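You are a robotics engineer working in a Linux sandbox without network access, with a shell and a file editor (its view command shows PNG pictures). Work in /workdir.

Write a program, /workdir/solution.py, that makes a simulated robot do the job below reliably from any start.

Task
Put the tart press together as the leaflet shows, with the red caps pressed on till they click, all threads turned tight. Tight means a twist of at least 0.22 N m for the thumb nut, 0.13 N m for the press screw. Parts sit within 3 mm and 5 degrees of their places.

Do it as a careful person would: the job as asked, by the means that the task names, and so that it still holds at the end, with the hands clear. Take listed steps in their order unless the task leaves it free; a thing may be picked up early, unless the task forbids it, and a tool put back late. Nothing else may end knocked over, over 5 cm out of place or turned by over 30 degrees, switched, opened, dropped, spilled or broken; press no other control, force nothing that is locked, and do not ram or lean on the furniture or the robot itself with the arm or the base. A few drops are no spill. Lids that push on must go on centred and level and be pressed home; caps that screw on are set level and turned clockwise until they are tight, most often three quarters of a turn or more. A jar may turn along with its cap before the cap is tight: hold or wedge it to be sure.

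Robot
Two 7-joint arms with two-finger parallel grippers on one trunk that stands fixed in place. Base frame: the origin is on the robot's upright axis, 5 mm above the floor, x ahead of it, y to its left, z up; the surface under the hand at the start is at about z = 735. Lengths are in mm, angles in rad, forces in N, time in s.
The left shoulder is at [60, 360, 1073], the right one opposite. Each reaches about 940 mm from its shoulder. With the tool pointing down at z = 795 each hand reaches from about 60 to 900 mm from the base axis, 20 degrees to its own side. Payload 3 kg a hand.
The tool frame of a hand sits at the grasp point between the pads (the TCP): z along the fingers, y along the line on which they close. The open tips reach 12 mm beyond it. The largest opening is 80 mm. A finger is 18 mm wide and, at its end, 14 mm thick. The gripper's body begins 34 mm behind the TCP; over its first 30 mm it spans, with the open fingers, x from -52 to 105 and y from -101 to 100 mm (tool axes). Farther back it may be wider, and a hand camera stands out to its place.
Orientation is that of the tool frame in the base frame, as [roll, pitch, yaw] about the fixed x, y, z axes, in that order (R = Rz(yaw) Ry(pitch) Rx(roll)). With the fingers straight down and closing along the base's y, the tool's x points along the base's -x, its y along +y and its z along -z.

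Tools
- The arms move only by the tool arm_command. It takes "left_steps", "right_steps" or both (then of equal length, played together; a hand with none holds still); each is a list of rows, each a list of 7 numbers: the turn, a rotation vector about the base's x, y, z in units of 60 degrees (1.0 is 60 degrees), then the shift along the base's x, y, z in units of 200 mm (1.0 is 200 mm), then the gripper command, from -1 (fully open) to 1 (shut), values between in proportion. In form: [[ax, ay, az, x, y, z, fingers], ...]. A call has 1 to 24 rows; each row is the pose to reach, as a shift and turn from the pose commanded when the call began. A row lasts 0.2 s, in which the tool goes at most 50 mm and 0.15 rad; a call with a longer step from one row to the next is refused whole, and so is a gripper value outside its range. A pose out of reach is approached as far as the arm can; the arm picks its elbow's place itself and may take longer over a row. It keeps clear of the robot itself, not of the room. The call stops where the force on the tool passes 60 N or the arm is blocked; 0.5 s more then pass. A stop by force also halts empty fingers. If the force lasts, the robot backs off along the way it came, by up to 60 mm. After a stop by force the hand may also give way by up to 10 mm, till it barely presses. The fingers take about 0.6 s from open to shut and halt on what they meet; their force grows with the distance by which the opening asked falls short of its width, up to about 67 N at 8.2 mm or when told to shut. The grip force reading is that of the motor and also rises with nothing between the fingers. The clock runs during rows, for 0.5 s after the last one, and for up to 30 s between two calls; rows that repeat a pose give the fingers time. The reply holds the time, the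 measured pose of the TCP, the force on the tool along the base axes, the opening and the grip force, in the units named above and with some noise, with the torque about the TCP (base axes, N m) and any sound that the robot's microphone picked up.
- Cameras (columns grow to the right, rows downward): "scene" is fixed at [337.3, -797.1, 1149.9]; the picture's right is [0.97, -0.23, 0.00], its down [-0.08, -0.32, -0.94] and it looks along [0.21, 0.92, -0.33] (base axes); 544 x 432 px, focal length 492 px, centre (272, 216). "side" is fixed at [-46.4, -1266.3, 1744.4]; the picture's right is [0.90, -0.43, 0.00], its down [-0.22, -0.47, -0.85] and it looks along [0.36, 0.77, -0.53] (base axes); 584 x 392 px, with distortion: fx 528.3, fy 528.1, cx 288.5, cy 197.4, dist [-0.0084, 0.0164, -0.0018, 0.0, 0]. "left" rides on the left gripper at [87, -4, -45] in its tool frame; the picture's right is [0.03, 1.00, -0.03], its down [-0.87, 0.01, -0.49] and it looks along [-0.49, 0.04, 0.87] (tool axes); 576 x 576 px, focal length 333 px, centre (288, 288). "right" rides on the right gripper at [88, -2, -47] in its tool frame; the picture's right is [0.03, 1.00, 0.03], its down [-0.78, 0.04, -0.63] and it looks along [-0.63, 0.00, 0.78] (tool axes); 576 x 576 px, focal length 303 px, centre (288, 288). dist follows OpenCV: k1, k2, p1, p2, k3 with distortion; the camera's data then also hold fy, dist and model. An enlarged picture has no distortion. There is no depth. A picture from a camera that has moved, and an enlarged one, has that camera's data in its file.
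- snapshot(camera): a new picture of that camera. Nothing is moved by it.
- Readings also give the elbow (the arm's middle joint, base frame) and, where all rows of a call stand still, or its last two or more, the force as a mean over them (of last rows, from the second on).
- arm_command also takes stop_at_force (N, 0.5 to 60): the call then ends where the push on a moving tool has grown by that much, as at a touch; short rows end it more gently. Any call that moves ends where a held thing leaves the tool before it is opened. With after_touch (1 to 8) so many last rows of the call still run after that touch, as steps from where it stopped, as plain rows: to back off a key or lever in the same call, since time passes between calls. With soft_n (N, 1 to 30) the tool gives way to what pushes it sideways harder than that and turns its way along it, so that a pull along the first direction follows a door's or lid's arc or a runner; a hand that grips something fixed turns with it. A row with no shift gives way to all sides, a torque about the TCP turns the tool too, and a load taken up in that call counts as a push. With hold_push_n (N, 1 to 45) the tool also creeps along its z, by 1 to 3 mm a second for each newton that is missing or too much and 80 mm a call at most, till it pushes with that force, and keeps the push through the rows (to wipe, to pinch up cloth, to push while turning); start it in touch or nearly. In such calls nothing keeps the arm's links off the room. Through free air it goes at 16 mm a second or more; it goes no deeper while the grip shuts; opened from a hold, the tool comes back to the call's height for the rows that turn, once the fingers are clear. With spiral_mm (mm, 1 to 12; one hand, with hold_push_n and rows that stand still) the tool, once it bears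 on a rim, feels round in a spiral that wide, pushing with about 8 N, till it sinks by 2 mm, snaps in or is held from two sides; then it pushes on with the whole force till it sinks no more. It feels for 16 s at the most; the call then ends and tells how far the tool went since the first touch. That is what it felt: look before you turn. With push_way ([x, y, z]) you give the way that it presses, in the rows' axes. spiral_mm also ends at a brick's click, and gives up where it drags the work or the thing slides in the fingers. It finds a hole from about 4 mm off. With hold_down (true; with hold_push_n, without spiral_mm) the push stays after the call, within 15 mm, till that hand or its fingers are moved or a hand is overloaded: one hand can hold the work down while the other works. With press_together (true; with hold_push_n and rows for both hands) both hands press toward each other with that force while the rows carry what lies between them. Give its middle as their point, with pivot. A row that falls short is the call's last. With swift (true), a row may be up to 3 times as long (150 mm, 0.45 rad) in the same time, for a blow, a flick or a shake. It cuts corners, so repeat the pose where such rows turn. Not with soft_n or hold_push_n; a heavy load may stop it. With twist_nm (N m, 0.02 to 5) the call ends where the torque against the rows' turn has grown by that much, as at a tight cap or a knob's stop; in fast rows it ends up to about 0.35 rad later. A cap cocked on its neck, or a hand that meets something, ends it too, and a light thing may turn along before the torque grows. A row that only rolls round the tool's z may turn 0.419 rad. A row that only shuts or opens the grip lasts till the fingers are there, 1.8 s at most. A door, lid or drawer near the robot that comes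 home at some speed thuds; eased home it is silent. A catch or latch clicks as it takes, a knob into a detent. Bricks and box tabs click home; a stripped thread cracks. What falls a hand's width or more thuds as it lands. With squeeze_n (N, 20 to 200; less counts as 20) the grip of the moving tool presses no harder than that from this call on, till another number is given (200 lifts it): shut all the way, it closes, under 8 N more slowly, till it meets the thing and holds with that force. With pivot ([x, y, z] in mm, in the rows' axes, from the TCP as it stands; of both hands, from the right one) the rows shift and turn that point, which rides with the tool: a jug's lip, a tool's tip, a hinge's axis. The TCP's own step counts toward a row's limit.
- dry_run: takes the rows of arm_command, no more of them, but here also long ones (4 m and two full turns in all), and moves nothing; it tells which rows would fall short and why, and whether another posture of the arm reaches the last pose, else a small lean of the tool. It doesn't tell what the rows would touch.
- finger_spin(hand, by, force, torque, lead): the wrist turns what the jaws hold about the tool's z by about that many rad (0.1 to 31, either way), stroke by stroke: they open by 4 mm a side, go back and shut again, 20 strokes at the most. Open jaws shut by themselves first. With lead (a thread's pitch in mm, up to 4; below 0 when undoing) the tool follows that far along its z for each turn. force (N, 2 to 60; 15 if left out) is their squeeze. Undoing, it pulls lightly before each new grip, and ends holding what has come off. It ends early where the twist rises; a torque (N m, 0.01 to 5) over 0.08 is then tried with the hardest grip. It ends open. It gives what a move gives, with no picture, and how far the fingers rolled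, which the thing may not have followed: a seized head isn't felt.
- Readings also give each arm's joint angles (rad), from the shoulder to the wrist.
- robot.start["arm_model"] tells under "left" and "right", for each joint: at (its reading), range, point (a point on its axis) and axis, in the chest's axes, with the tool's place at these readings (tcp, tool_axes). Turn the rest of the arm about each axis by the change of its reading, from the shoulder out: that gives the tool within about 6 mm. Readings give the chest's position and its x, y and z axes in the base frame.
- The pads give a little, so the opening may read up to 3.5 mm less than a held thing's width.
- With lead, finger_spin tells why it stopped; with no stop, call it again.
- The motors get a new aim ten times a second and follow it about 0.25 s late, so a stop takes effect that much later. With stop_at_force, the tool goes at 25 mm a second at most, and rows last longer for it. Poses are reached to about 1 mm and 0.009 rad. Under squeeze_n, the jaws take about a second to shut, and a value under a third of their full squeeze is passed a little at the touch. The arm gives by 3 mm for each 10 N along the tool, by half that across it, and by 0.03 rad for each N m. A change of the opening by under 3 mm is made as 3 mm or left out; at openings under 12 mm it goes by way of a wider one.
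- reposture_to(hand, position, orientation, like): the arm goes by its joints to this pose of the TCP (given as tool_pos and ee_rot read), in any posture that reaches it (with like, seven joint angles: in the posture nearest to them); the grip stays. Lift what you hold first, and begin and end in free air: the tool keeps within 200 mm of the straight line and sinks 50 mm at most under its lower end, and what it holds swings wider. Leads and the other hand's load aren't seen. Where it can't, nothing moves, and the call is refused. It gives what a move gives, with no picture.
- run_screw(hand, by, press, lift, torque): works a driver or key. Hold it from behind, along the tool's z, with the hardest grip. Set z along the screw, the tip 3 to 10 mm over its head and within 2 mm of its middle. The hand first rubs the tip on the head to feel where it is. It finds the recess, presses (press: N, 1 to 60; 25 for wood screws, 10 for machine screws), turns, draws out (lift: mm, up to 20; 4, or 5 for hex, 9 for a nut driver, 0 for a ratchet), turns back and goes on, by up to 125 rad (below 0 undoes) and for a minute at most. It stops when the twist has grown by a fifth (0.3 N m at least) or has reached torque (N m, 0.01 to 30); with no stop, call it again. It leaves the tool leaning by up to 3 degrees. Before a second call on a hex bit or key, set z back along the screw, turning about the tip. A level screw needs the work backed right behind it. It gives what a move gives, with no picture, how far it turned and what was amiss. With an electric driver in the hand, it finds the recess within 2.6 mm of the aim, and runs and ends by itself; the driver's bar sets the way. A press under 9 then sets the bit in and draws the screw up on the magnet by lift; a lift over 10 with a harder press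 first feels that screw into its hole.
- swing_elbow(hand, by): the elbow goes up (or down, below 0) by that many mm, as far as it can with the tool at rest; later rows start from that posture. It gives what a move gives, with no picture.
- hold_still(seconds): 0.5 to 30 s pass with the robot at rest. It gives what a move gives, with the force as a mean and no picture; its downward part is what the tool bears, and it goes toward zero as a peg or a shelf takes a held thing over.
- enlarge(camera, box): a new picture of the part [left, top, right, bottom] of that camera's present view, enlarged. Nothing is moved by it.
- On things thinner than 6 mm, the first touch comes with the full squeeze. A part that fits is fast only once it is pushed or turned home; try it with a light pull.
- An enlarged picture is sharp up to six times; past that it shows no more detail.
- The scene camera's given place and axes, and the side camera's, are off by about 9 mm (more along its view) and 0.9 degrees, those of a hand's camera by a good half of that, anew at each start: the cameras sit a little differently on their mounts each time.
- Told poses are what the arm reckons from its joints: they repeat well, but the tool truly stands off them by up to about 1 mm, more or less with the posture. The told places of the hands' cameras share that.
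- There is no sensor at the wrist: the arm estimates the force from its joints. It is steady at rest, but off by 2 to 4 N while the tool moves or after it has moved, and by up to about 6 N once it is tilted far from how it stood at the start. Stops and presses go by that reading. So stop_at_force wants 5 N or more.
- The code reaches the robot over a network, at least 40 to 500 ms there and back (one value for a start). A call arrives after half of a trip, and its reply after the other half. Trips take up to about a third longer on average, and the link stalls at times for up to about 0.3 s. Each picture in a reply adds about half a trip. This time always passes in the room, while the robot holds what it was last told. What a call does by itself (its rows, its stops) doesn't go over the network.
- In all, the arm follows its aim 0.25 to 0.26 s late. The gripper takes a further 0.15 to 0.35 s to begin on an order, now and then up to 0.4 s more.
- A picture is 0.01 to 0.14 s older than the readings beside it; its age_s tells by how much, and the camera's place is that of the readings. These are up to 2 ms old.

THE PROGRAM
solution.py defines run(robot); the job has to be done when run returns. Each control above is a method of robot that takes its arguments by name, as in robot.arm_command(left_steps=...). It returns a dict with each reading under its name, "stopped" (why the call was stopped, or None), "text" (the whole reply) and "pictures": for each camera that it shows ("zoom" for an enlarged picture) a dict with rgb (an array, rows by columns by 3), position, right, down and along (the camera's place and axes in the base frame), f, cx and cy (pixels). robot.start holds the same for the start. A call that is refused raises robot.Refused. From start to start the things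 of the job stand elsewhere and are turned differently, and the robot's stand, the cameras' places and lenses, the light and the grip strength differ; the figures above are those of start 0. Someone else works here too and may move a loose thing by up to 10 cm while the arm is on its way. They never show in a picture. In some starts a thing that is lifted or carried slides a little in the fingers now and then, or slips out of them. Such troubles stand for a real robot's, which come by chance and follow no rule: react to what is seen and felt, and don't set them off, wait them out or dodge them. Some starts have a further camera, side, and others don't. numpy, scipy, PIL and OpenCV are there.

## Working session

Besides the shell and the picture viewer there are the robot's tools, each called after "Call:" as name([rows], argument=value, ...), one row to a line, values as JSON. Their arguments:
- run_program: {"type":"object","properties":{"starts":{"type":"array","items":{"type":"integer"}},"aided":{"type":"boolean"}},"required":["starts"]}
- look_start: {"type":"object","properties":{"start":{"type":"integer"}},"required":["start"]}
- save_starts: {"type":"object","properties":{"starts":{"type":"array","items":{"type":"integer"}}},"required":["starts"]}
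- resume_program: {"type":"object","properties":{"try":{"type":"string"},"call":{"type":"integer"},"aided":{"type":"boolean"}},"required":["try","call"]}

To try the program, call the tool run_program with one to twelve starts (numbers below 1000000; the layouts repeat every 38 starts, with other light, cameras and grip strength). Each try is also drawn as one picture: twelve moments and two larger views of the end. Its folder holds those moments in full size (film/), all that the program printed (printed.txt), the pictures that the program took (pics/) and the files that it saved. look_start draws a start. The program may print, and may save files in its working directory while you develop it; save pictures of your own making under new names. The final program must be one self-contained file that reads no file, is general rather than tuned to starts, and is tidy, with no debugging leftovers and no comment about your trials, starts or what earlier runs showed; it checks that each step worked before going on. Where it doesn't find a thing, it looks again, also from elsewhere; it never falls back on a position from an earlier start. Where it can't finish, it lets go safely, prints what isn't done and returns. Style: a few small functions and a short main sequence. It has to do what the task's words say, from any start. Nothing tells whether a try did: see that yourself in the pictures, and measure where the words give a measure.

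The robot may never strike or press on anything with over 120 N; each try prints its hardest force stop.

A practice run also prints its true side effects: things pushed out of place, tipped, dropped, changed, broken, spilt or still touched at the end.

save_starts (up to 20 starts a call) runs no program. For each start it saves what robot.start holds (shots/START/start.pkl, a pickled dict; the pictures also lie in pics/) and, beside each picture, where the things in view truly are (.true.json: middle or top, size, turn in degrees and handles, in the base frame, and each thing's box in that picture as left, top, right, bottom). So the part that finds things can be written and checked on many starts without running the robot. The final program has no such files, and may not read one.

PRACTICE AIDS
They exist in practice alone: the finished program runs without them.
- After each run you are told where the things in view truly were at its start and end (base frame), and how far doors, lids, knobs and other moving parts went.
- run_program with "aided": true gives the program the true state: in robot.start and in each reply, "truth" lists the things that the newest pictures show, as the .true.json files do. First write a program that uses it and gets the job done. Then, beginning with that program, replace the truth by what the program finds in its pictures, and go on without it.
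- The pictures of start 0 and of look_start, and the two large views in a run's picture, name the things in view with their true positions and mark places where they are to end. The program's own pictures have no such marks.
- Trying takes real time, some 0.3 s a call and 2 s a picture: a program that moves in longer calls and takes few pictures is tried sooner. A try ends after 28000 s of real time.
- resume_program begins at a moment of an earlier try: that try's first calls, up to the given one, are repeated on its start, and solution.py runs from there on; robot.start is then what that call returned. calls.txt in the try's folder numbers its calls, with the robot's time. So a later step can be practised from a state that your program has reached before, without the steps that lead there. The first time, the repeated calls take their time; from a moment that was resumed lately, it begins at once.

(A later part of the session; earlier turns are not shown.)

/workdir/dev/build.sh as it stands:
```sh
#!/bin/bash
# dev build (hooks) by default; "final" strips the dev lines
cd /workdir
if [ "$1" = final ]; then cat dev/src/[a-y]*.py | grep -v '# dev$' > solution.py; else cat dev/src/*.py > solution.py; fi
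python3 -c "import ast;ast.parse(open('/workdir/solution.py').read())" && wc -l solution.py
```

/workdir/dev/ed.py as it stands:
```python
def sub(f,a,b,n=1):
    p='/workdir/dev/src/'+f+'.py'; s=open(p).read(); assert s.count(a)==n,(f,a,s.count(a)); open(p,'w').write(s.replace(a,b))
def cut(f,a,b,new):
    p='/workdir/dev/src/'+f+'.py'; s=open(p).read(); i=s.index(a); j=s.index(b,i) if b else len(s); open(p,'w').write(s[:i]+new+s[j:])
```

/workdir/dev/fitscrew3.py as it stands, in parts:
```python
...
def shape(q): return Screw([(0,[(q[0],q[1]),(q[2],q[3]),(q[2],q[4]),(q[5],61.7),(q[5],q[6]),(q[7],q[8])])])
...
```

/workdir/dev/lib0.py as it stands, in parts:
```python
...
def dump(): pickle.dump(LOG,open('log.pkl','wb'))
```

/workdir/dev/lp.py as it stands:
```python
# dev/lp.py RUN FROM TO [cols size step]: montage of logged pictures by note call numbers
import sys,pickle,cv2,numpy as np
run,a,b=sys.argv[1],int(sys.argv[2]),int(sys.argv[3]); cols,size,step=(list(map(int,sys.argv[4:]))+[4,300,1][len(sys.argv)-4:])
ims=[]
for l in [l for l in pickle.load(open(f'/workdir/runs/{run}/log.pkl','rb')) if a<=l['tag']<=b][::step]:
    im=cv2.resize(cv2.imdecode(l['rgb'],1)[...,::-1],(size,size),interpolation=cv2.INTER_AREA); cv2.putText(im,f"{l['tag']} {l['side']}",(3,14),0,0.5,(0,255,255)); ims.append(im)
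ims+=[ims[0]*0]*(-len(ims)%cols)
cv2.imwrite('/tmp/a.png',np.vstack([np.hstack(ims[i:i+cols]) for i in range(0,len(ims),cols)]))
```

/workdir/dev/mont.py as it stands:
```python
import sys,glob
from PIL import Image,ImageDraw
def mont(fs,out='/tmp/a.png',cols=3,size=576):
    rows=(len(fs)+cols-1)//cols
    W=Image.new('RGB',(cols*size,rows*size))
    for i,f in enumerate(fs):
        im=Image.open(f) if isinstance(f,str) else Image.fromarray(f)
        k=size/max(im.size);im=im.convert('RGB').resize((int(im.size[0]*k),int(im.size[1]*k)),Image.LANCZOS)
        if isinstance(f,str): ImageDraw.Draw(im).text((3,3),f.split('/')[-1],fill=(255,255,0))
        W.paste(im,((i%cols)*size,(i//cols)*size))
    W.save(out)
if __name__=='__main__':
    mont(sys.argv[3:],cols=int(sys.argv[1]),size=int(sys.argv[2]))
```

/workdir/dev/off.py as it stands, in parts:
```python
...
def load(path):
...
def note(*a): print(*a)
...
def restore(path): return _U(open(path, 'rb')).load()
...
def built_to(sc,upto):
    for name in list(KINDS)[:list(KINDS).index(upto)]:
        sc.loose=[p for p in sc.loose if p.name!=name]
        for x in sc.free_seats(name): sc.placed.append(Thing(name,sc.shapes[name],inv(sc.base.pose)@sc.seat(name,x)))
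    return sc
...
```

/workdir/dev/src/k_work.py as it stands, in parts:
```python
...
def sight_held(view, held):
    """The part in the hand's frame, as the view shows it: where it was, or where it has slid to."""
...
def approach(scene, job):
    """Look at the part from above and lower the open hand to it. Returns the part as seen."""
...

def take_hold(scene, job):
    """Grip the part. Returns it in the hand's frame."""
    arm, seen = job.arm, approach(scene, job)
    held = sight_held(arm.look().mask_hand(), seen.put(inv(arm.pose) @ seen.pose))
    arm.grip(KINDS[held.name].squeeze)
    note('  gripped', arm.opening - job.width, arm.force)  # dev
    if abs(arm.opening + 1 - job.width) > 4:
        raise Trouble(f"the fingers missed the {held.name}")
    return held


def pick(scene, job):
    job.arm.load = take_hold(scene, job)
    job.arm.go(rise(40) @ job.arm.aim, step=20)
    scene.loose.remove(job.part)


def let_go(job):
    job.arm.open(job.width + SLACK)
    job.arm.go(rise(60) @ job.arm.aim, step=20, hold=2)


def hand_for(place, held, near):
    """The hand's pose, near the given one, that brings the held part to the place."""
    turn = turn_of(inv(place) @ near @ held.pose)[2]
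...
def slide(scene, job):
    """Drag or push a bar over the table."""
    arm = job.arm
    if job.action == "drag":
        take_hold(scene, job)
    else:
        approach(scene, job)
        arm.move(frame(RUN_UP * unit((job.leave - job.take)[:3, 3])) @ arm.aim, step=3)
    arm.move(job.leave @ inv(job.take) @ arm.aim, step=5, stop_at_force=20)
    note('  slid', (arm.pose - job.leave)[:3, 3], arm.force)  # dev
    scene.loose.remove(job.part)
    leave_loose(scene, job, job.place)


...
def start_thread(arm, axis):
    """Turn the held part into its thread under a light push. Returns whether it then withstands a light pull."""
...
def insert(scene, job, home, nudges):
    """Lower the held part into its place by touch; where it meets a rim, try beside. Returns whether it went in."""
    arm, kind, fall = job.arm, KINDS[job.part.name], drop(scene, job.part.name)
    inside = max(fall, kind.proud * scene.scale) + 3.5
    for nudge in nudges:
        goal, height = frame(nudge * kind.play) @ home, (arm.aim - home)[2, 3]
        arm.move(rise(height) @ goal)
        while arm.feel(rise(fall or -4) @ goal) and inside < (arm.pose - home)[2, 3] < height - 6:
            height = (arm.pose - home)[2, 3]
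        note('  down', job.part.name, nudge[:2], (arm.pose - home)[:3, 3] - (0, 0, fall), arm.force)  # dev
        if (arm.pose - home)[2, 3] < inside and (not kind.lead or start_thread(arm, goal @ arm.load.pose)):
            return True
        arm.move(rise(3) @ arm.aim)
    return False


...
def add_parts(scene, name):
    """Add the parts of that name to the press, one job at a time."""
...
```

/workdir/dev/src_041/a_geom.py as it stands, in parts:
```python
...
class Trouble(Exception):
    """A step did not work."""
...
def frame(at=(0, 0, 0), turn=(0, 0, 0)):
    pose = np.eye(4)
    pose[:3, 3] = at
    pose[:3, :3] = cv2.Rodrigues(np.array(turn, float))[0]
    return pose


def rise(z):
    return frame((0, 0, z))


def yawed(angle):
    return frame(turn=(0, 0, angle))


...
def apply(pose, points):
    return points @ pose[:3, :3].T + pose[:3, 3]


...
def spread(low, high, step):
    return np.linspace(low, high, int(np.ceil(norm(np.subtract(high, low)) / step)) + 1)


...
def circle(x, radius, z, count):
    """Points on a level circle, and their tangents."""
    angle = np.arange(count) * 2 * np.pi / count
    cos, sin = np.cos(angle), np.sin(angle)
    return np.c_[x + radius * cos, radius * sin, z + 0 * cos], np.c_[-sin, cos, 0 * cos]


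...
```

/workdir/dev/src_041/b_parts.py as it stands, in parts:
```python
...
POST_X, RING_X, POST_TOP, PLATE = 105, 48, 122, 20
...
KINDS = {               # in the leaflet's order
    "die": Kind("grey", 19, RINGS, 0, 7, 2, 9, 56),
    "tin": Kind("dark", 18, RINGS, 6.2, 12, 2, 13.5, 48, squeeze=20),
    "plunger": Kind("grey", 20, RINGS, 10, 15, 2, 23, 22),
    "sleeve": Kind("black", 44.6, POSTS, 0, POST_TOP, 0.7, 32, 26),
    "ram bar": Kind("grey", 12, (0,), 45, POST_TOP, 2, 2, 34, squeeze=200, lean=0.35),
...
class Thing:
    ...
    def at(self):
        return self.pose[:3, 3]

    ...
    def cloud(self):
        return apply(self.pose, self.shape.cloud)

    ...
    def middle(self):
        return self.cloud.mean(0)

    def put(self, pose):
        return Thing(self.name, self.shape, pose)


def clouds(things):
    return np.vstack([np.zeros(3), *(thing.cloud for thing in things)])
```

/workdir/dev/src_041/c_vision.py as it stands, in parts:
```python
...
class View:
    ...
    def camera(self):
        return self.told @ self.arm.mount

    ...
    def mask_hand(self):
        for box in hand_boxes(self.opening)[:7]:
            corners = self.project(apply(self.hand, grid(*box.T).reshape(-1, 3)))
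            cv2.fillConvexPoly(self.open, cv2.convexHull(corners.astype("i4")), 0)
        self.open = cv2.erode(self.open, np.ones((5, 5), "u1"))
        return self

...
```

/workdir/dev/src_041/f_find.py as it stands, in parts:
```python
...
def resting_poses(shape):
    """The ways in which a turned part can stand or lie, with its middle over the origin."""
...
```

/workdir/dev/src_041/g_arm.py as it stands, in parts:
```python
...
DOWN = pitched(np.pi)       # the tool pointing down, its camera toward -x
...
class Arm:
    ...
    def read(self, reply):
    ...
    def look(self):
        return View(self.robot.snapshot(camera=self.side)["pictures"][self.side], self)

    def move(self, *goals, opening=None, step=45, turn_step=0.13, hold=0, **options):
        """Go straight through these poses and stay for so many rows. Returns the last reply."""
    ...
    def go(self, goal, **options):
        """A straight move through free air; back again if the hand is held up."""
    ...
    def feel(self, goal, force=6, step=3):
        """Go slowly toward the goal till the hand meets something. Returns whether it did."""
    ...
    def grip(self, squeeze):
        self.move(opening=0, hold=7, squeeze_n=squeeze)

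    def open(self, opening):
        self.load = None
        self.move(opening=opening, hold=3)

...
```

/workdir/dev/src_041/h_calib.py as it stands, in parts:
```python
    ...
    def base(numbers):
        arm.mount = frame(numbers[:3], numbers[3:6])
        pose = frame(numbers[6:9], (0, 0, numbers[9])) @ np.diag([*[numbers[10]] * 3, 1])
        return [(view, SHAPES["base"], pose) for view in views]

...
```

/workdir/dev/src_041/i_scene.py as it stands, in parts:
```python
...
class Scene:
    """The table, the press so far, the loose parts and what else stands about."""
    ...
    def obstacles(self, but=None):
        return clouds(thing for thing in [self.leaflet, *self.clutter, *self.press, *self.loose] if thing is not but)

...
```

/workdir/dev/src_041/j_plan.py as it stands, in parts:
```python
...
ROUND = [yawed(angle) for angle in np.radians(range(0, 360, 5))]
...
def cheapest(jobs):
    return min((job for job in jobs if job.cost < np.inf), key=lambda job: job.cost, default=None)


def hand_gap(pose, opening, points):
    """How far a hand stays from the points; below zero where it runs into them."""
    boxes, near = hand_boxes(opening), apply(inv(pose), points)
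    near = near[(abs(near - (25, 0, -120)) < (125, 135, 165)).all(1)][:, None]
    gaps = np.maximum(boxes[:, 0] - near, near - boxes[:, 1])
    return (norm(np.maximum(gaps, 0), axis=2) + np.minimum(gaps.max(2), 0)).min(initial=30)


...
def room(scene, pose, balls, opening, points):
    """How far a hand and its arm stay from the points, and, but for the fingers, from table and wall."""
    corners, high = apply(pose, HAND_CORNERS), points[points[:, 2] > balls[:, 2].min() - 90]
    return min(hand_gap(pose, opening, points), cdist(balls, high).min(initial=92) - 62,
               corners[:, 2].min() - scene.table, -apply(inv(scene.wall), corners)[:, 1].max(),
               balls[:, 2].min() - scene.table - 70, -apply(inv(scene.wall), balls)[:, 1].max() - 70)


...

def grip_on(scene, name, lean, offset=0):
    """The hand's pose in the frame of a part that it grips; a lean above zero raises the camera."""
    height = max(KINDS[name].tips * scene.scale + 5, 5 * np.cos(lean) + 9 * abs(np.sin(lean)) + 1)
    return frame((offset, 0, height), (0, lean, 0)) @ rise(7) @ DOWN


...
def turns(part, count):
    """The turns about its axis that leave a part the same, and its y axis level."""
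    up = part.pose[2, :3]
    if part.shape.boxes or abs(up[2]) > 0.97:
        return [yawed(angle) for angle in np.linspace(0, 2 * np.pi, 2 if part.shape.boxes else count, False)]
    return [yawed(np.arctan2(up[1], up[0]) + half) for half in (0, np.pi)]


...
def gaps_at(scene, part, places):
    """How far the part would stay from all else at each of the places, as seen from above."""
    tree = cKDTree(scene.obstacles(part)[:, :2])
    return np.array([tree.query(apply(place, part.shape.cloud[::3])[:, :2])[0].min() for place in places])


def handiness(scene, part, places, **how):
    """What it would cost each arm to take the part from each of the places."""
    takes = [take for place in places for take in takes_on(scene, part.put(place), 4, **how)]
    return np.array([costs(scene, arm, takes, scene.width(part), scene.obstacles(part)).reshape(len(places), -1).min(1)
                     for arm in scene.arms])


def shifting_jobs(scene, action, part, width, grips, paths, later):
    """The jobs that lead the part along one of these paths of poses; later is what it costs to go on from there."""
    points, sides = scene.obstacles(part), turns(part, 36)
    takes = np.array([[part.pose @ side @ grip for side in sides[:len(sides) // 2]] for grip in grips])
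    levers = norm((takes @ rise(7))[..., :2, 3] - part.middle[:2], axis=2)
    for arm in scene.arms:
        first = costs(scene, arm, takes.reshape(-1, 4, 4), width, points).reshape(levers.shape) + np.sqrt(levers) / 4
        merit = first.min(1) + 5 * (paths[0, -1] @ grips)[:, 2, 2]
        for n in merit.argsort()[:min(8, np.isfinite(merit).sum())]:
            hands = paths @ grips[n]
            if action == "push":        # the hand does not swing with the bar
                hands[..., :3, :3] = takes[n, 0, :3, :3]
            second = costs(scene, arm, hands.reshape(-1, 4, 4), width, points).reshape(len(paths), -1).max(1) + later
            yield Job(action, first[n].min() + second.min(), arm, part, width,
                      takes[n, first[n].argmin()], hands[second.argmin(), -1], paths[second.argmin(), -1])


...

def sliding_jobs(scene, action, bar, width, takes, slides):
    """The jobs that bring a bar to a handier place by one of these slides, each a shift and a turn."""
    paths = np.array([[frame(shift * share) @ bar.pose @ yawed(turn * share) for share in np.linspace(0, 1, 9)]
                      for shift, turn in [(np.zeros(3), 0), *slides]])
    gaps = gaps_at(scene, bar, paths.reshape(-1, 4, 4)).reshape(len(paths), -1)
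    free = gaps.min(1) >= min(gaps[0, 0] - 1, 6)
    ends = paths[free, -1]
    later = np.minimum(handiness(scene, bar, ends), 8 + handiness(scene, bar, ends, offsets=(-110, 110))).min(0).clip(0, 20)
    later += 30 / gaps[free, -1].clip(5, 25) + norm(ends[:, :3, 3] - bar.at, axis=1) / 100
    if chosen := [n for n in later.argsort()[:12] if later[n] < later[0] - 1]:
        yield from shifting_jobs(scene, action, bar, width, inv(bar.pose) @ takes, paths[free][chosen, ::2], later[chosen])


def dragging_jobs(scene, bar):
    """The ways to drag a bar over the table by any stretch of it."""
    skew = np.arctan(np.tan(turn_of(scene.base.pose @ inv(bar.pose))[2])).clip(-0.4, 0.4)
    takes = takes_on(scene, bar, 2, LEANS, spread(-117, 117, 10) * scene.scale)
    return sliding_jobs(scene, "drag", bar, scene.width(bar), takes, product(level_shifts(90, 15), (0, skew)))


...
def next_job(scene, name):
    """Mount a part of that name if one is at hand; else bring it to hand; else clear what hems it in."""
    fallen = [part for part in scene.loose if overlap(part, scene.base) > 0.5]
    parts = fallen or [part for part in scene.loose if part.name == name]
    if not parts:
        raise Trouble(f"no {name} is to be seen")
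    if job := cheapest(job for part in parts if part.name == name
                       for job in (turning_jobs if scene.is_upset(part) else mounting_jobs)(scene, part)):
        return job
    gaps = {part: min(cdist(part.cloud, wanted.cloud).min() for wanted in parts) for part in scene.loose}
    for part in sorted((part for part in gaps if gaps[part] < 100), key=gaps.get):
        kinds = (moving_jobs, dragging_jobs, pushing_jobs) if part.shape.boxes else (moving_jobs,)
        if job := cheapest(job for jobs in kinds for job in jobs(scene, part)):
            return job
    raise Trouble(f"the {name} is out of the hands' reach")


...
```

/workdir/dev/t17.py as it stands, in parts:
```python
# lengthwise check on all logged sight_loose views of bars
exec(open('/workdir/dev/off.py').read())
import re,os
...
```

```bash
cd /workdir; for r in runs/03[5-9]_start* runs/04[01]_start*; do s=$(grep " cal " $r/notes.txt | head -1 | awk '{print $NF}'); echo "$(basename $r) s=$s $(grep -E 'down screw|held screw' $r/notes.txt | tail -2 | cut -c1-75 | tr '\n' ' ') $(grep ' thread' $r/notes.txt | tail -1| cut -c1-30) $(grep 'seated screw' $r/notes.txt | head -1 | cut -c18-60)"; done | grep down | cut -c1-250; ls runs/041_start24/o9[789]* runs/041_start24/film | head -30
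```

```text
035_start4 s=973.96] 796   held screw [0.69 0.05 -0.31] [0.01 6.74 0.00] 0.70 0.70  799   down screw [0.00 0.00] [0.93 1.06 37.33] [2.60 2.70 2.40]  801   thread -1.40 0.00 [3.20  w [0.54 0.12 36.50] [2.68 -5.96] 0.52
035_start7 s=949.14] 1112   held screw [1.30 -0.02 -0.44] [0.04 19.26 -0.03] 0.65 0.67  1115   down screw [0.00 0.00] [0.05 0.03 41.54] [0.20 0.90 1.40]  1117   thread -1.50 0.10 [-0.8 ew [-0.57 0.19 40.01] [-1.95 8.58] 0.52
035_start9 s=939.62] 771   held screw [0.28 -0.15 -0.33] [0.31 3.36 -0.20] 0.61 0.62  774   down screw [0.00 0.00] [0.66 0.00 41.73] [-1.10 -2.20 3.00]  776   thread -1.10 0.00 [2.70  w [-0.09 -0.20 39.95] [2.34 -3.55] 0.60
036_start10 s=993.25] 1448   held screw [0.65 -0.04 -0.02] [0.07 6.57 -0.04] 0.55 0.53  1451   down screw [0.00 0.00] [0.43 0.35 -1.19] [-3.00 2.40 5.20]  1453   thread 2.61 3.20 [-1.00 ew [-0.29 -0.17 -2.22] [1.52 2.94] 0.50
036_start12 s=927.19] 824   held screw [0.66 0.02 -0.06] [-0.04 11.64 0.02] 0.66 0.69  827   down screw [0.00 0.00] [0.73 -0.60 31.96] [0.70 -1.20 2.70]  829   thread -1.10 0.00 [0.30  w [-0.22 -0.08 30.80] [-2.36 -1.05] 0.52
036_start23 s=961.41] 1148   down screw [-0.62 -1.90] [-1.00 -3.94 41.41] [2.20 1.00 1.50] 1153   down screw [0.62 -1.90] [-0.10 -0.64 39.41] [-5.60 6.00 -1.40]  1155   thread -1.40 0.00 [1.30 ew [0.00 -0.19 43.35] [-0.87 -2.57] 0.53
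036_start8 s=953.98] 1050   held screw [0.87 0.25 0.22] [-0.45 10.13 0.30] 0.59 0.57  1053   down screw [0.00 0.00] [-0.44 0.07 34.49] [-0.60 0.70 2.00]  1055   thread -1.30 0.00 [-0.1 ew [-0.33 -0.17 33.60] [-5.14 6.47] 0.53
039_start11 s=943.83] 737   held screw [1.05 0.08 -0.32] [-0.14 14.16 0.09] 0.61 0.53  740   down screw [0.00 0.00] [0.21 -1.00 41.55] [-1.70 -2.80 1.20]  742   thread -1.40 0.10 [-4.10 w [-0.41 -0.03 40.34] [1.71 -0.92] 0.49
039_start13 s=985.57] 1122   held screw [0.53 -0.14 -0.34] [0.35 9.07 -0.22] 0.62 0.62  1126   down screw [0.00 0.00] [-0.30 -1.55 41.51] [0.30 -1.50 -3.90]  1128   thread -0.80 0.00 [-1.4 ew [0.14 0.06 40.23] [-2.45 -4.81] 0.50
039_start15 s=990.07] 750   held screw [0.55 0.00 -0.22] [-0.04 5.63 0.00] 0.67 0.68  753   down screw [0.00 0.00] [0.60 -0.73 33.96] [2.50 -1.00 0.10]  755   thread -1.30 0.00 [-0.50 w [-0.36 -0.04 33.14] [-1.64 -1.02] 0.48
039_start16 s=937.39] 828   held screw [0.80 0.19 -0.29] [-0.48 9.63 0.30] 0.50 0.54  831   down screw [0.00 0.00] [0.12 0.86 39.45] [0.20 -2.90 -0.70]  833   thread -0.70 0.00 [-1.30 w [0.10 -0.25 37.91] [-1.96 -0.18] 0.46
040_start17 s=943.58] 1112   held screw [0.32 -0.05 -0.22] [0.10 4.56 -0.08] 0.57 0.59  1115   down screw [0.00 0.00] [-0.57 0.49 32.23] [-0.90 0.80 1.20]  1117   thread -1.30 0.00 [0.00 ew [0.41 -0.06 30.64] [-1.22 -7.20] 0.51
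040_start18 s=939.14] 1024   held screw [1.02 0.14 0.19] [-0.32 13.39 0.19] 0.63 0.61  1027   down screw [0.00 0.00] [-0.33 -0.04 32.87] [-0.70 1.70 1.20]  1029   thread -1.20 0.00 [0.20 ew [0.60 -0.01 31.24] [-1.26 -11.93] 0.52
040_start19 s=929.48] 1174   held screw [-0.06 0.04 -0.12] [-0.01 -3.12 0.01] 0.67 0.70  1177   down screw [0.00 0.00] [0.59 1.04 33.23] [3.00 3.70 -0.20]  1179   thread -1.10 0.00 [3.40 ew [0.53 -0.38 32.89] [-7.53 -3.70] 0.51
040_start20 s=989.88] 779   held screw [1.29 -0.16 -0.22] [0.28 14.49 -0.18] 0.70 0.73  782   down screw [0.00 0.00] [-0.04 0.89 41.01] [-1.00 0.70 -0.50]  784   thread -1.30 0.00 [-1.30 w [0.22 -0.09 39.84] [-4.51 0.03] 0.50
040_start21 s=929.05] 1171   held screw [0.62 0.06 0.17] [-0.07 3.27 0.04] 0.70 0.70  1174   down screw [0.00 0.00] [0.95 0.55 31.66] [2.90 -1.80 1.00]  1176   thread -1.20 0.00 [2.20 ew [0.39 -0.00 30.65] [1.17 -0.87] 0.50
041_start0 s=930.91] 815   held screw [0.88 -0.09 -0.28] [0.15 11.87 -0.09] 0.52 0.55  818   down screw [0.00 0.00] [0.14 1.06 38.42] [-0.80 0.70 -1.60]  820   thread -1.20 0.00 [-0.20 w [0.21 -0.33 36.96] [0.70 0.69] 0.47
041_start22 s=935.36] 1039   held screw [-0.16 -0.01 -0.11] [0.05 -3.73 -0.04] 0.62 0.65  1042   down screw [0.00 0.00] [-0.45 0.82 39.24] [-0.40 -0.70 0.70]  1044   thread -0.90 0.00 [0.80 ew [0.13 -0.05 38.60] [-0.33 0.51] 0.49
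041_start24 s=941.97] 1043   down screw [0.62 -1.90] [-1.76 -0.32 43.92] [-2.10 1.00 -2.10] 1046   down screw [1.62 -1.18] [-1.76 -0.32 43.92] [-0.50 0.40 -1.90]  917   thread -0.10 0.00 [-1.20 
041_start25 s=981.25] 872   held screw [0.59 -0.06 -0.39] [0.20 8.83 -0.13] 0.65 0.67  875   down screw [0.00 0.00] [1.21 0.85 36.34] [-2.50 0.00 1.00]  877   thread -1.20 0.00 [0.10  w [0.33 -0.23 34.81] [-6.45 -4.94] 0.57
runs/041_start24/o970_089.jpg
runs/041_start24/o973_090.jpg
runs/041_start24/o979_091.jpg
runs/041_start24/o991_092.jpg

runs/041_start24/film:
00_0s.png
01_59s.png
02_142s.png
03_225s.png
04_351s.png
05_547s.png
06_765s.png
07_997s.png
08_1281s.png
09_1591s.png
10_2086s.png
11_2460s.png
```

```bash
cd /workdir; python3 - <<'E'
import cv2,glob,numpy as np
a=[cv2.imread(f) for f in sorted(glob.glob('runs/041_start24/o979*')+glob.glob('runs/041_start24/o991*'))]
cv2.imwrite('/tmp/a.png',np.hstack([cv2.resize(i[130:480,110:460],(600,600)) for i in a]))
E
```

```text
(no output)
```

View /tmp/a.png

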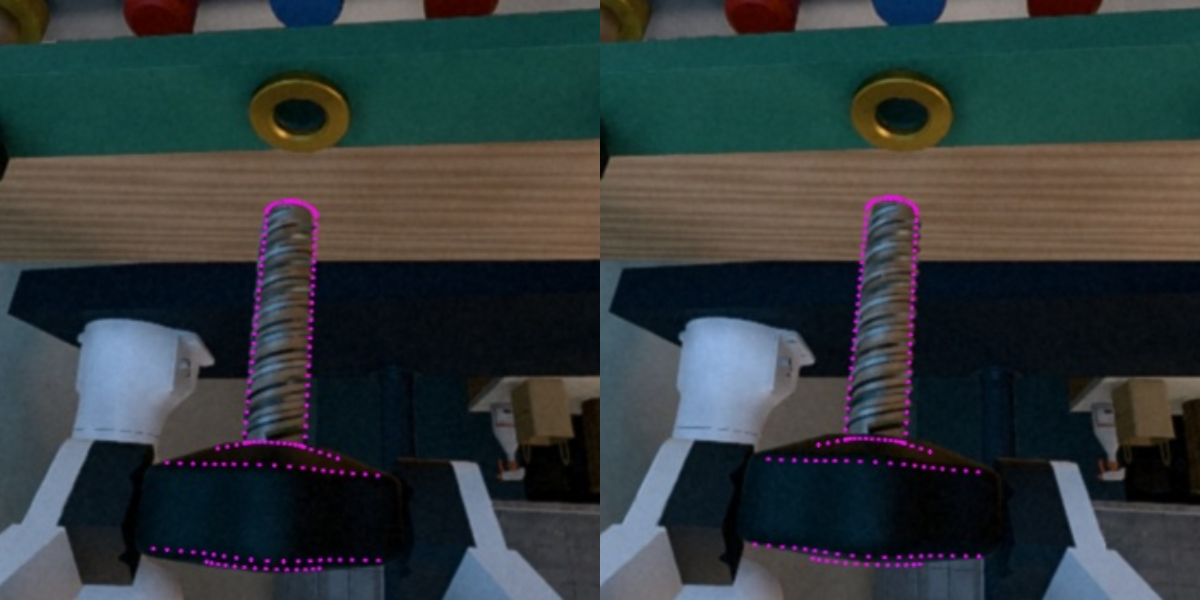

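```bash
cd /workdir; python3 - <<'E'
exec(open('dev/ed.py').read())
sub('k_work','''        if (arm.pose - home)[2, 3] < inside and (not kind.lead or start_thread(arm, goal @ arm.load.pose)):
            return True
        arm.move(rise(3) @ arm.aim)
    return False
''','''        if start_thread(arm, goal @ arm.load.pose) if kind.lead else (arm.pose - home)[2, 3] < inside:
            return True
        arm.move(rise(3) @ arm.aim)
    return arm.feel(rise(25) @ arm.aim, 20)     # what does not come out again is in
''')
E
f=runs/041_start27/notes.txt; n=$(grep -n "cap slipped" $f | head -1 | cut -d: -f1); sed -n "$((n-8)),$((n+40))p" $f | grep -v "travel\|posture" | cut -c1-150 | head -16
```

```text
544   loose cap [0.32 0.13 -0.04] 0.86
547   held cap [-0.35 0.14 -0.51] [0.05 -6.42 0.00] 0.76 0.80 
548   gripped -0.82 [-0.60 -0.10 1.40]
551    move right [-1.67 80.11 -6.56] [-12.47 -12.43 961.84] [0.20 -0.70 -0.30]
551   TROUBLE the cap slipped out of the fingers
615 inspected cap 2.03 [546.63 24.28 10.45] 90.00 0.62 
615 loose 6 ((blo 684 -231 0.56) (cap 539 32 0.62) (scr 633 -191 1.73) (nut 626 -294 1.24) (nut 715 -140 1.32) (pad 477 257 1.43) (bri 779 -6 1.29))
615 == keep cap sim 1053.70 real 868.66
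663 loose 6 ((blo 684 -231 0.55) (cap 539 32 0.62) (scr 633 -191 1.73) (nut 626 -294 1.24) (nut 715 -140 1.32) (pad 477 257 1.43) (bri 779 -6 1.29))
663 == keep cap sim 1135.10 real 929.63
711 loose 6 ((blo 684 -231 0.57) (cap 539 32 0.62) (scr 633 -191 1.73) (nut 626 -294 1.24) (nut 715 -140 1.32) (pad 477 257 1.43) (bri 779 -6 1.29))
711 == keep cap sim 1209.90 real 981.25
759 loose 6 ((blo 684 -231 0.56) (cap 539 32 0.62) (scr 633 -191 1.73) (nut 626 -294 1.24) (nut 715 -140 1.32) (pad 477 257 1.43) (bri 779 -6 1.29))
759 == keep cap sim 1285.20 real 1035.02
807 loose 6 ((blo 684 -231 0.56) (cap 539 32 0.62) (scr 633 -191 1.73) (nut 626 -294 1.24) (nut 715 -140 1.32) (pad 477 257 1.43) (bri 779 -6 1.29))
807 == keep cap sim 1359.10 real 1088.59
```

```bash
cd /workdir; python3 dev/lp.py 041_start27 600 615 4 330; sed -n '/^def hand_boxes/,/^HAND_CORNERS/p' dev/src/a_geom.py
```

```text
def hand_boxes(opening):
    """The room that the hand takes up, in its tool frame: six finger pieces, then the body."""
    half = opening / 2
    finger = [((-9, half, -6), (9, half + 15, 12)), ((-10, half + 6, -15), (10, half + 21, -5)),
              ((-11, half + 10, -35), (11, half + 27, -14))]
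    other = [((a[0], -b[1], a[2]), (b[0], -a[1], b[2])) for a, b in finger]
    body = [((-23, -104, -50), (23, 104, -34)), ((-32, -105, -125), (32, 105, -50)),
            ((-53, -19, -85), (-20, 19, -45)), ((76, -24, -90), (120, 24, -44)),
            ((30, -12, -105), (80, 12, -68)), ((-70, -70, -260), (70, 70, -112))]
    return np.array(finger + other + body, float)


HAND_CORNERS = np.vstack([grid(*box.T).reshape(-1, 3) for box in hand_boxes(0)[6:]])
```

View /tmp/a.png

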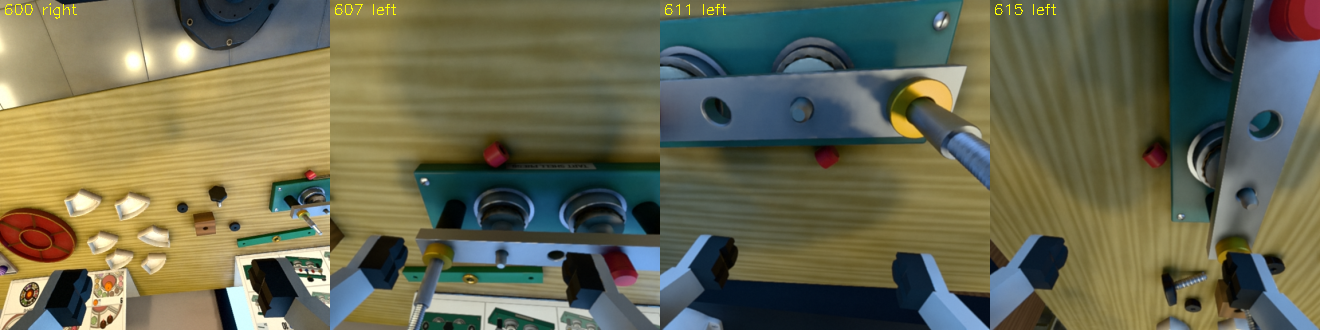

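```bash
cd /workdir; python3 - <<'E'
exec(open('dev/ed.py').read())
sub('j_plan','''def grip_on(scene, name, lean, offset=0):
    """The hand's pose in the frame of a part that it grips; a lean above zero raises the camera."""
    height = max(KINDS[name].tips * scene.scale + 5, 5 * np.cos(lean) + 9 * abs(np.sin(lean)) + 1)
    return frame((offset, 0, height), (0, lean, 0)) @ rise(7) @ DOWN
''','''def grip_at(tips, lean, offset):
    """The hand's pose with its fingertips at that height; a lean above zero raises the camera."""
    height = max(tips + 5, 5 * np.cos(lean) + 9 * abs(np.sin(lean)) + 1)
    return frame((offset, 0, height), (0, lean, 0)) @ rise(7) @ DOWN


def grip_on(scene, name, lean, offset=0):
    """The hand's pose in the frame of a part that it grips."""
    return grip_at(KINDS[name].tips * scene.scale, lean, offset)
''')
sub('j_plan','''    points, sides = scene.obstacles(part), turns(part, 36)
    takes = np.array([[part.pose @ side @ grip for side in sides[:len(sides) // 2]] for grip in grips])
''','''    points, sides = scene.obstacles(part), turns(part, 36)
    sides = sides[:len(sides) // 2] if action == "move" else [np.eye(4)]
    takes = np.array([[part.pose @ side @ grip for side in sides] for grip in grips])
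''')
cut('j_plan','def sliding_jobs','def dragging_jobs','''def sliding_jobs(scene, action, part, width, takes, slides):
    """The jobs that bring a part to a handier place by one of these slides, each a shift and a turn."""
    paths = np.array([[frame(shift * share) @ part.pose @ yawed(turn * share) for share in np.linspace(0, 1, 9)]
                      for shift, turn in [(np.zeros(3), 0), *slides]])
    gaps = gaps_at(scene, part, paths.reshape(-1, 4, 4)).reshape(len(paths), -1)
    free = gaps.min(1) >= min(gaps[0, 0] - 1, 6)
    ends = paths[free, -1]
    later = np.minimum(handiness(scene, part, ends), 8 + handiness(scene, part, ends, offsets=(-110, 110))).min(0).clip(0, 20)
    later += 30 / gaps[free, -1].clip(5, 25) + norm(ends[:, :3, 3] - part.at, axis=1) / 100
    if chosen := [n for n in later.argsort()[:12] if later[n] < later[0] - 1]:
        yield from shifting_jobs(scene, action, part, width, inv(part.pose) @ takes, paths[free][chosen, ::2], later[chosen])


def raking_jobs(scene, part):
    """The ways to pinch a small part from whatever side, and drag it out to where there is more room."""
    foot = frame((*part.middle[:2], part.cloud[:, 2].min()))
    width = min(2 * norm((part.cloud - part.middle)[:, :2], axis=1).max(), 70)
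    takes = [foot @ turn @ grip_at(2, lean, offset) for turn, lean, offset in product(ROUND[::2], spread(-1, 1, 0.2), (0, -5, 5))]
    if takes := [take for take in takes if hand_gap(take, width + 3, part.cloud) > 0]:
        yield from sliding_jobs(scene, "drag", part, width, takes, product(circle(0, 55, 0, 24)[0], [0]))


''')
sub('j_plan','''        kinds = (moving_jobs, dragging_jobs, pushing_jobs) if part.shape.boxes else (moving_jobs,)
        if job := cheapest(job for jobs in kinds for job in jobs(scene, part)):
            return job
''','''        for kinds in [(moving_jobs, dragging_jobs, pushing_jobs)] if part.shape.boxes else [(moving_jobs,), (raking_jobs,)]:
            if job := cheapest(job for jobs in kinds for job in jobs(scene, part)):
                return job
''')
sub('k_work','''    """Drag or push a bar over the table."""
    arm = job.arm
    if job.action == "drag":
        take_hold(scene, job)
    else:
        approach(scene, job)
        arm.move(''','''    """Drag or push a part over the table."""
    arm = job.arm
    approach(scene, job)
    if job.action == "drag":
        arm.grip(200 if job.part.shape.boxes else 20)
    else:
        arm.move(''')
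cut('k_work','def take_hold','def let_go','''def pick(scene, job):
    arm, seen = job.arm, approach(scene, job)
    held = sight_held(arm.look().mask_hand(), seen.put(inv(arm.pose) @ seen.pose))
    arm.grip(KINDS[held.name].squeeze)
    note('  gripped', arm.opening - job.width, arm.force)  # dev
    if abs(arm.opening + 1 - job.width) > 4:
        raise Trouble(f"the fingers missed the {held.name}")
    arm.load = held
    arm.go(rise(40) @ arm.aim, step=20)
    scene.loose.remove(job.part)


''')
E
cat dev/ed.py; grep -n "^def dragging_jobs\|^def let_go\|take_hold" dev/src/*.py; cat > dev/t16.py <<'E'
exec(open('/workdir/dev/off.py').read())
sc=restore('runs/041_start27/s615.pkl')
t=time.time();job=next_job(sc,'cap'); arm=job.arm
print(job.action,job.cost,job.width,job.take[:3,3],job.leave[:3,3],job.take[:3,1],job.take[:3,2],job.leave[:3,2],sc.table,time.time()-t)
sc.loose.remove(job.part); sc.loose.append(job.part.put(job.place)); job=next_job(sc,'cap'); print(job.action,job.cost)
E
OMP_NUM_THREADS=1 python3 dev/t16.py
```

```text
def sub(f,a,b,n=1):
    p='/workdir/dev/src/'+f+'.py'; s=open(p).read(); assert s.count(a)==n,(f,a,s.count(a)); open(p,'w').write(s.replace(a,b))
def cut(f,a,b,new):
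    p='/workdir/dev/src/'+f+'.py'; s=open(p).read(); i=s.index(a); j=s.index(b,i) if b else len(s); open(p,'w').write(s[:i]+new+s[j:])
dev/src/j_plan.py:246:def dragging_jobs(scene, bar):
dev/src/k_work.py:126:def let_go(job):
drag 27.632918488834438 30.091719089467944 [540.24  24.28 747.97] [501.35  63.17 747.97] [-0.  1. -0.] [ 0.2  -0.   -0.98] [ 0.2  -0.   -0.98] 733.2388677791093 31.036640882492065
move 9.09513992887286
```

```bash
cd /workdir; cat > dev/t18.py <<'E'
# plans for parts that fell beside or on the base
exec(open('/workdir/dev/off.py').read())
def note(*a): pass
seed=int(sys.argv[1]); rng=np.random.default_rng(seed); out=[]
for it in range(int(sys.argv[2])):
    name=['plunger','sleeve','bush','cap','pad','nut','screw'][it%7]; on=(it//7)%2
    sc=built_to(restore('runs/041_start27/s064.pkl'),name); sc.loose=[]; sc.snags=[]
    sh=sc.shapes[name]; rests=list(resting_poses(sh)); tree=cKDTree(clouds(sc.press))
    for k in range(20000):
        xy=rng.uniform((-190,-95),(190,95))
        p=Thing(name,sh,sc.base.pose@frame((*xy,0 if on else -PLATE*sc.scale),(0,0,rng.uniform(0,7)))@rests[rng.integers(len(rests))])
        c=apply(inv(sc.base.pose),p.cloud); m=abs(c.mean(0))
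        if on:
            pr=clouds(sc.press); pr=pr[pr[:,2]>sc.base.at[2]+2]
            if m[0]<130 and m[1]<43 and 1.5<cdist(p.cloud[::2],pr).min() and min(norm(m[:2]-(45,0)),norm(m[:2]-(98,0))+15)>33: break
        else:
            g=norm(np.maximum(abs(c[:,:2])-np.array((144.3,49.5))*sc.scale,0),axis=1).min()
            if 0<g<3: break
    else: continue
    sc.loose=[p]; t=time.time()
    try: j=next_job(sc,name); r=j.action
    except Trouble: r='NONE'; pickle.dump((name,p.pose),open(f'/tmp/none_{seed}_{it}.pkl','wb'))
    ax=inv(sc.base.pose)[:3,:3]@p.pose[:3,2]
    print(seed,it,name,'ON' if on else 'by',c.mean(0)[:2].round(),ax.round(1),r,int(time.time()-t),flush=True)
E
export OMP_NUM_THREADS=1; (timeout 570 python3 dev/t18.py 1 42 > /tmp/m1.txt 2>&1 &); timeout 570 python3 dev/t18.py 2 42 > /tmp/m2.txt 2>&1; cat /tmp/m1.txt /tmp/m2.txt
```

```text
1 0 plunger by [-166.   27.] [ 0.9 -0.3 -0.4] drag 13
1 1 sleeve by [115. -59.] [0. 0. 1.] mount 0
1 2 bush by [84. 64.] [-0.4  0.9  0. ] drag 17
1 3 cap by [53. 58.] [0. 0. 1.] move 38
1 4 pad by [40. 58.] [-0.3 -0.8  0.5] drag 39
1 5 nut by [-152.   -4.] [-0.2 -1.   0. ] drag 17
1 6 screw by [86. 70.] [-0. -0. -1.] move 1
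1 7 plunger ON [-128.   42.] [-0.9  0.3  0.3] move 4
1 8 sleeve ON [-127.  -36.] [0. 0. 1.] mount 0
1 9 bush ON [-66.  41.] [ 0. -0. -1.] move 33
1 10 cap ON [67. 42.] [-0.6 -0.8  0. ] move 8
1 11 pad ON [123. -38.] [-0.2 -0.8  0.5] move 4
1 12 nut ON [109. -27.] [ 0.  0. -1.] drag 37
1 13 screw ON [95. 39.] [-0. -0. -1.] drag 18
1 14 plunger by [-69.  69.] [0. 0. 1.] mount 0
1 15 sleeve by [-145.  -54.] [0. 0. 1.] mount 0
1 16 bush by [23. 58.] [-0.1 -0.9  0.4] drag 29
1 17 cap by [-145.  -50.] [-0. -0. -1.] move 2
1 18 pad by [-150.   40.] [0.1 1.  0. ] move 7
1 19 nut by [-117.   61.] [ 0.  0. -1.] move 36
1 20 screw by [125. -70.] [ 0.9 -0.2  0.3] move 6
1 21 plunger ON [-111.  -34.] [-0.6 -0.6 -0.4] move 4
1 22 sleeve ON [118. -11.] [-0.  0. -1.] drag 26
1 23 bush ON [90. 30.] [ 0.3 -0.9  0.4] NONE 20
1 24 cap ON [-1.  5.] [0. 0. 1.] NONE 48
1 25 pad ON [118. -27.] [ 0.  0. -1.] move 2
1 26 nut ON [-108.  -33.] [-0.7 -0.7  0. ] move 2
1 27 screw ON [112.  37.] [-0. -0. -1.] drag 13
1 28 plunger by [-151.  -34.] [ 0.5 -0.8  0.3] move 13
1 29 sleeve by [153.  12.] [-0.3  1.   0. ] drag 12
1 30 bush by [ 12. -60.] [0. 0. 1.] move 29
1 31 cap by [145. -52.] [0. 0. 1.] move 12
1 32 pad by [-140.  -57.] [0. 0. 1.] move 20
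1 33 nut by [23. 61.] [0. 0. 1.] move 35
2 0 plunger by [ 44. -79.] [-0.2  0.9  0.3] move 6
2 1 sleeve by [-98. -66.] [-0.9  0.4  0. ] drag 22
2 2 bush by [-130.  -61.] [-0.5  0.8  0. ] drag 20
2 3 cap by [-149.  -13.] [-1.  0.  0.] move 2
2 4 pad by [-113.   58.] [0. 0. 1.] move 30
2 5 nut by [-150.    7.] [0. 0. 1.] move 24
2 6 screw by [ 35. -70.] [-0.  0. -1.] move 3
2 7 plunger ON [111. -39.] [-0.9 -0.1 -0.4] drag 10
2 8 sleeve ON [-33. -43.] [0. 0. 1.] mount 0
2 9 bush ON [-122.  -30.] [-0.9  0.4  0. ] move 6
2 10 cap ON [-21. -43.] [-0.7 -0.7  0. ] drag 23
2 11 pad ON [11. 27.] [ 0.  0. -1.] NONE 54
2 12 nut ON [-107.   38.] [0. 0. 1.] move 26
2 13 screw ON [86. 42.] [ 0.  0. -1.] move 11
2 14 plunger by [ 8. 69.] [ 0.9 -0.2 -0.4] drag 20
2 15 sleeve by [-94. -61.] [ 0. -0. -1.] move 2
2 16 bush by [-148.  -53.] [0. 0. 1.] move 21
2 17 cap by [ 94. -57.] [0. 0. 1.] move 19
2 18 pad by [-90.  61.] [-0.1  1.   0. ] move 2
2 19 nut by [-138.  -61.] [0. 0. 1.] move 24
2 20 screw by [-94.  70.] [-0. -0. -1.] move 1
2 21 plunger ON [102.  38.] [0.7 0.6 0.3] move 3
2 22 sleeve ON [-113.  -33.] [-0. -0. -1.] move 2
2 23 bush ON [-88. -34.] [ 0. -0. -1.] move 2
2 24 cap ON [-100.   26.] [0. 0. 1.] move 24
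2 25 pad ON [ 63. -41.] [0.5 0.9 0. ] drag 22
2 26 nut ON [-130.   35.] [-0.9  0.5  0. ] move 5
2 27 screw ON [-129.  -42.] [-0.  0. -1.] move 12
2 28 plunger by [-12.  69.] [0. 0. 1.] mount 1
2 29 sleeve by [148. -15.] [0. 0. 1.] mount 0
2 30 bush by [-4. 60.] [ 0.7 -0.7  0. ] drag 27
2 31 cap by [-73.  59.] [0. 0. 1.] move 27
2 32 pad by [-61.  58.] [ 0. -0. -1.] move 35
2 33 nut by [151. -43.] [ 0. -0. -1.] move 3
2 34 screw by [158. -17.] [0.2 0.9 0.3] move 3
2 35 plunger ON [ 88. -41.] [ 0.2 -0.9 -0.4] move 2
2 36 sleeve ON [-97. -31.] [-0.8 -0.6  0. ] move 2
2 37 bush ON [125.  16.] [-0.  0. -1.] move 2
2 38 cap ON [72. 38.] [ 0.8 -0.6  0. ] move 5
2 39 pad ON [84. 32.] [ 0.3 -0.8  0.5] NONE 22
```

```bash
cd /workdir; dev/build.sh; echo /workdir/runs/041_start27/s615.pkl > dev/resume.txt; cat > dev/exp.py <<'E'
def _run(robot):
    scene = Scene([Arm(robot, "left"), Arm(robot, "right")])
    add_parts(scene, 'cap')
E
```

```text
1825 solution.py
```

Call:
resume_program(try="runs/041_start27", call=615, aided=true)

```text
start 27: the program ran to its end; ended at 1315 s after 128 calls; force stops 0; side effects: none; picture: runs/042_start27/film.png
truly, at the start (base frame, mm): press die middle [755.0, 462.0, 742.0], turned 51.0 degrees; fluted tart tin middle [848.0, -236.0, 741.0], turned 21.0 degrees; press plunger middle [609.0, -92.0, 761.0], turned -165.0 degrees; stop sleeve middle [658.0, -334.0, 754.0], turned -172.0 degrees; guide bush middle [433.0, 126.0, 743.0], turned 177.0 degrees; press die middle [578.0, 301.0, 742.0], turned -79.0 degrees; fluted tart tin middle [366.0, 38.0, 741.0], turned 112.0 degrees; press plunger middle [750.0, 359.0, 761.0], turned -83.0 degrees; stop sleeve middle [467.0, 167.0, 754.0], turned -162.0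 degrees; guide bush middle [785.0, -211.0, 743.0], turned 42.0 degrees; ram bar middle [708.0, 138.0, 739.0], turned -98.0 degrees; thrust pad middle [477.0, 258.0, 741.0], turned -45.0 degrees; press bridge middle [779.0, -6.0, 741.0], turned 100.0 degrees; plunger cap middle [432.0, -90.0, 741.0], turned 46.0 degrees; thumb nut middle [715.0, -140.0, 741.0], turned 166.0 degrees; plunger cap middle [650.0, 510.0, 741.0], turned 116.0 degrees
truly, at the end (base frame, mm): press die middle [597.0, 129.0, 761.0], turned -29.0 degrees; fluted tart tin middle [597.0, 128.0, 766.0], turned -89.0 degrees; press plunger middle [597.0, 128.0, 788.0], turned -175.0 degrees; stop sleeve middle [610.0, -15.0, 773.0], turned 173.0 degrees; guide bush middle [592.0, 182.0, 805.0], turned 177.0 degrees; press die middle [605.0, 38.0, 761.0], turned 6.0 degrees; fluted tart tin middle [604.0, 38.0, 766.0], turned 176.0 degrees; press plunger middle [605.0, 38.0, 788.0], turned -17.0 degrees; stop sleeve middle [592.0, 182.0, 773.0], turned 179.0 degrees; guide bush middle [609.0, -15.0, 805.0], turned 43.0 degrees; ram bar middle [601.0, 83.0, 800.0], turned 95.0 degrees; thrust pad middle [477.0, 258.0, 741.0], turned -45.0 degrees; press bridge middle [779.0, -6.0, 741.0], turned 100.0 degrees; plunger cap middle [605.0, 38.0, 814.0], turned 10.0 degrees; thumb nut middle [715.0, -140.0, 741.0], turned 166.0 degrees; plunger cap middle [597.0, 128.0, 814.0], turned 22.0 degrees
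```

```bash
cd /workdir; rm dev/exp.py; grep -E "^[0-9]+ (drag|move|mount)|inspected|slid|pressed" runs/042_start27/notes.txt | cut -c1-110; grep -h "pressed" runs/041*/notes.txt | awk '{printf "%s%s:%s,%s,%s  ", substr($3,1,1),$4,$5,$6,$7} END {print ""}'; f=runs/041_start24/notes.txt; n=$(grep -n "to be left" $f | head -1 | cut -d: -f1); sed -n "$((n-12)),$((n+22))p" $f | grep -v "travel\|posture" | cut -c1-130
```

```text
615 drag cap right 27.63 [539.06 32.36 743.68] [-0.98 0.00 -0.20] [501.35 63.17 747.97] [-0.98 0.00 -0.20]
626   slid [0.05 0.03 0.13] [0.90 -0.60 -0.20]
643 inspected cap 0.00 [507.15 68.18 10.29] 90.00 0.67 
643 move cap left 8.89 [500.19 76.78 743.53] [0.73 0.59 0.34] [456.44 0.17 750.08] [0.66 0.66 0.34]
672 inspected cap 0.00 [464.99 4.75 10.40] 90.00 0.71 
672 move cap right 10.44 [457.07 12.49 743.64] [0.64 -0.62 -0.45] [372.18 0.00 752.82] [0.70 -0.00 0.72]
708 inspected cap 0.00 [375.82 -0.22 11.23] 0.00 0.79 
708 mount cap left 2.83 [375.82 -0.22 733.39] [-1.00 -0.00 -0.00] [604.85 38.18 820.81] [-0.42 -0.91 0.00]
738   pressed cap 35 [0.92 -0.11 0.90] [-2.30 1.30 3.40]
b35:[-0.44,-0.56,2.09]  b45:[0.96,-1.06,1.79]  b35:[0.11,-0.54,2.04]  b45:[1.81,0.76,1.94]  c35:[0.76,0.57,1.27]  c35:[0.75,-0.18,1.30]  p35:[0.43,0.04,1.60]  p45:[1.53,-1.06,1.50]  b35:[0.34,0.04,1.25]  b45:[2.54,-1.16,1.25]  b35:[-0.13,-1.13,0.91]  c35:[1.11,0.10,1.64]  c45:[0.91,0.30,0.34]  c35:[-0.02,-0.55,2.21]  c45:[0.48,-0.45,0.61]  p35:[0.50,-0.70,1.12]  p45:[0.30,0.20,0.92]  b35:[0.51,-0.16,1.43]  b45:[1.31,-0.16,1.13]  b35:[0.69,-0.37,1.30]  b45:[2.59,-0.97,1.10]  c35:[1.04,0.12,0.19]  c35:[0.52,0.34,1.38]  p35:[0.26,0.48,0.72]  b35:[1.60,0.44,1.49]  b45:[2.00,-0.86,1.69]  b35:[1.20,0.98,1.69]  b45:[1.50,-0.42,1.09]  b52:[1.40,0.48,1.29]  c35:[0.92,-1.00,0.72]  c35:[0.30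,0.77,2.20]  c45:[0.70,-0.23,0.80]  p35:[0.60,-0.34,0.74]  b35:[0.73,-0.49,4.91]  b45:[0.63,-0.09,1.21]  b52:[2.03,-0.49,0.71]  b35:[0.53,0.36,4.68]  b45:[2.13,0.46,1.08]  b52:[2.13,-0.04,0.78]  c35:[1.38,-0.73,0.39]  
654   loose bridge [-0.22 -0.76 0.39] 0.85
654    along 0.00
658   slid [-31.76 6.11 0.97] [0.50 -1.50 0.50]
679    sides (-207.18 -184.35 -139.19)
679 inspected bridge 0.00 [722.57 -32.82 16.75] 0.00 0.19 UPSET
679   TROUBLE the bridge is not where it was to be left
747    sides (1214.32 927.21 -71.60)
747 inspected bridge 1.22 [693.40 -46.44 7.19] 0.00 0.86 
747 loose 4 ((blo 645 -331 0.50) (bri 693 -46 0.86) (scr 515 -420 1.82) (nut 532 151 1.16) (nut 580 -308 1.37))
747 == keep bridge sim 1389.80 real 1252.05
747 push bridge right 7.57 [693.40 -46.44 738.89] [-0.86 0.20 0.48] [694.71 -46.74 754.74] [-0.86 0.20 0.48]
751   loose bridge [0.20 -0.02 -0.19] 0.90
751    along 0.00
755   slid [-20.51 5.54 0.26] [0.10 0.00 0.50]
773    sides (1256.06 975.06 -117.40)
773 inspected bridge 0.00 [698.45 -47.06 7.17] 0.00 0.85 
```

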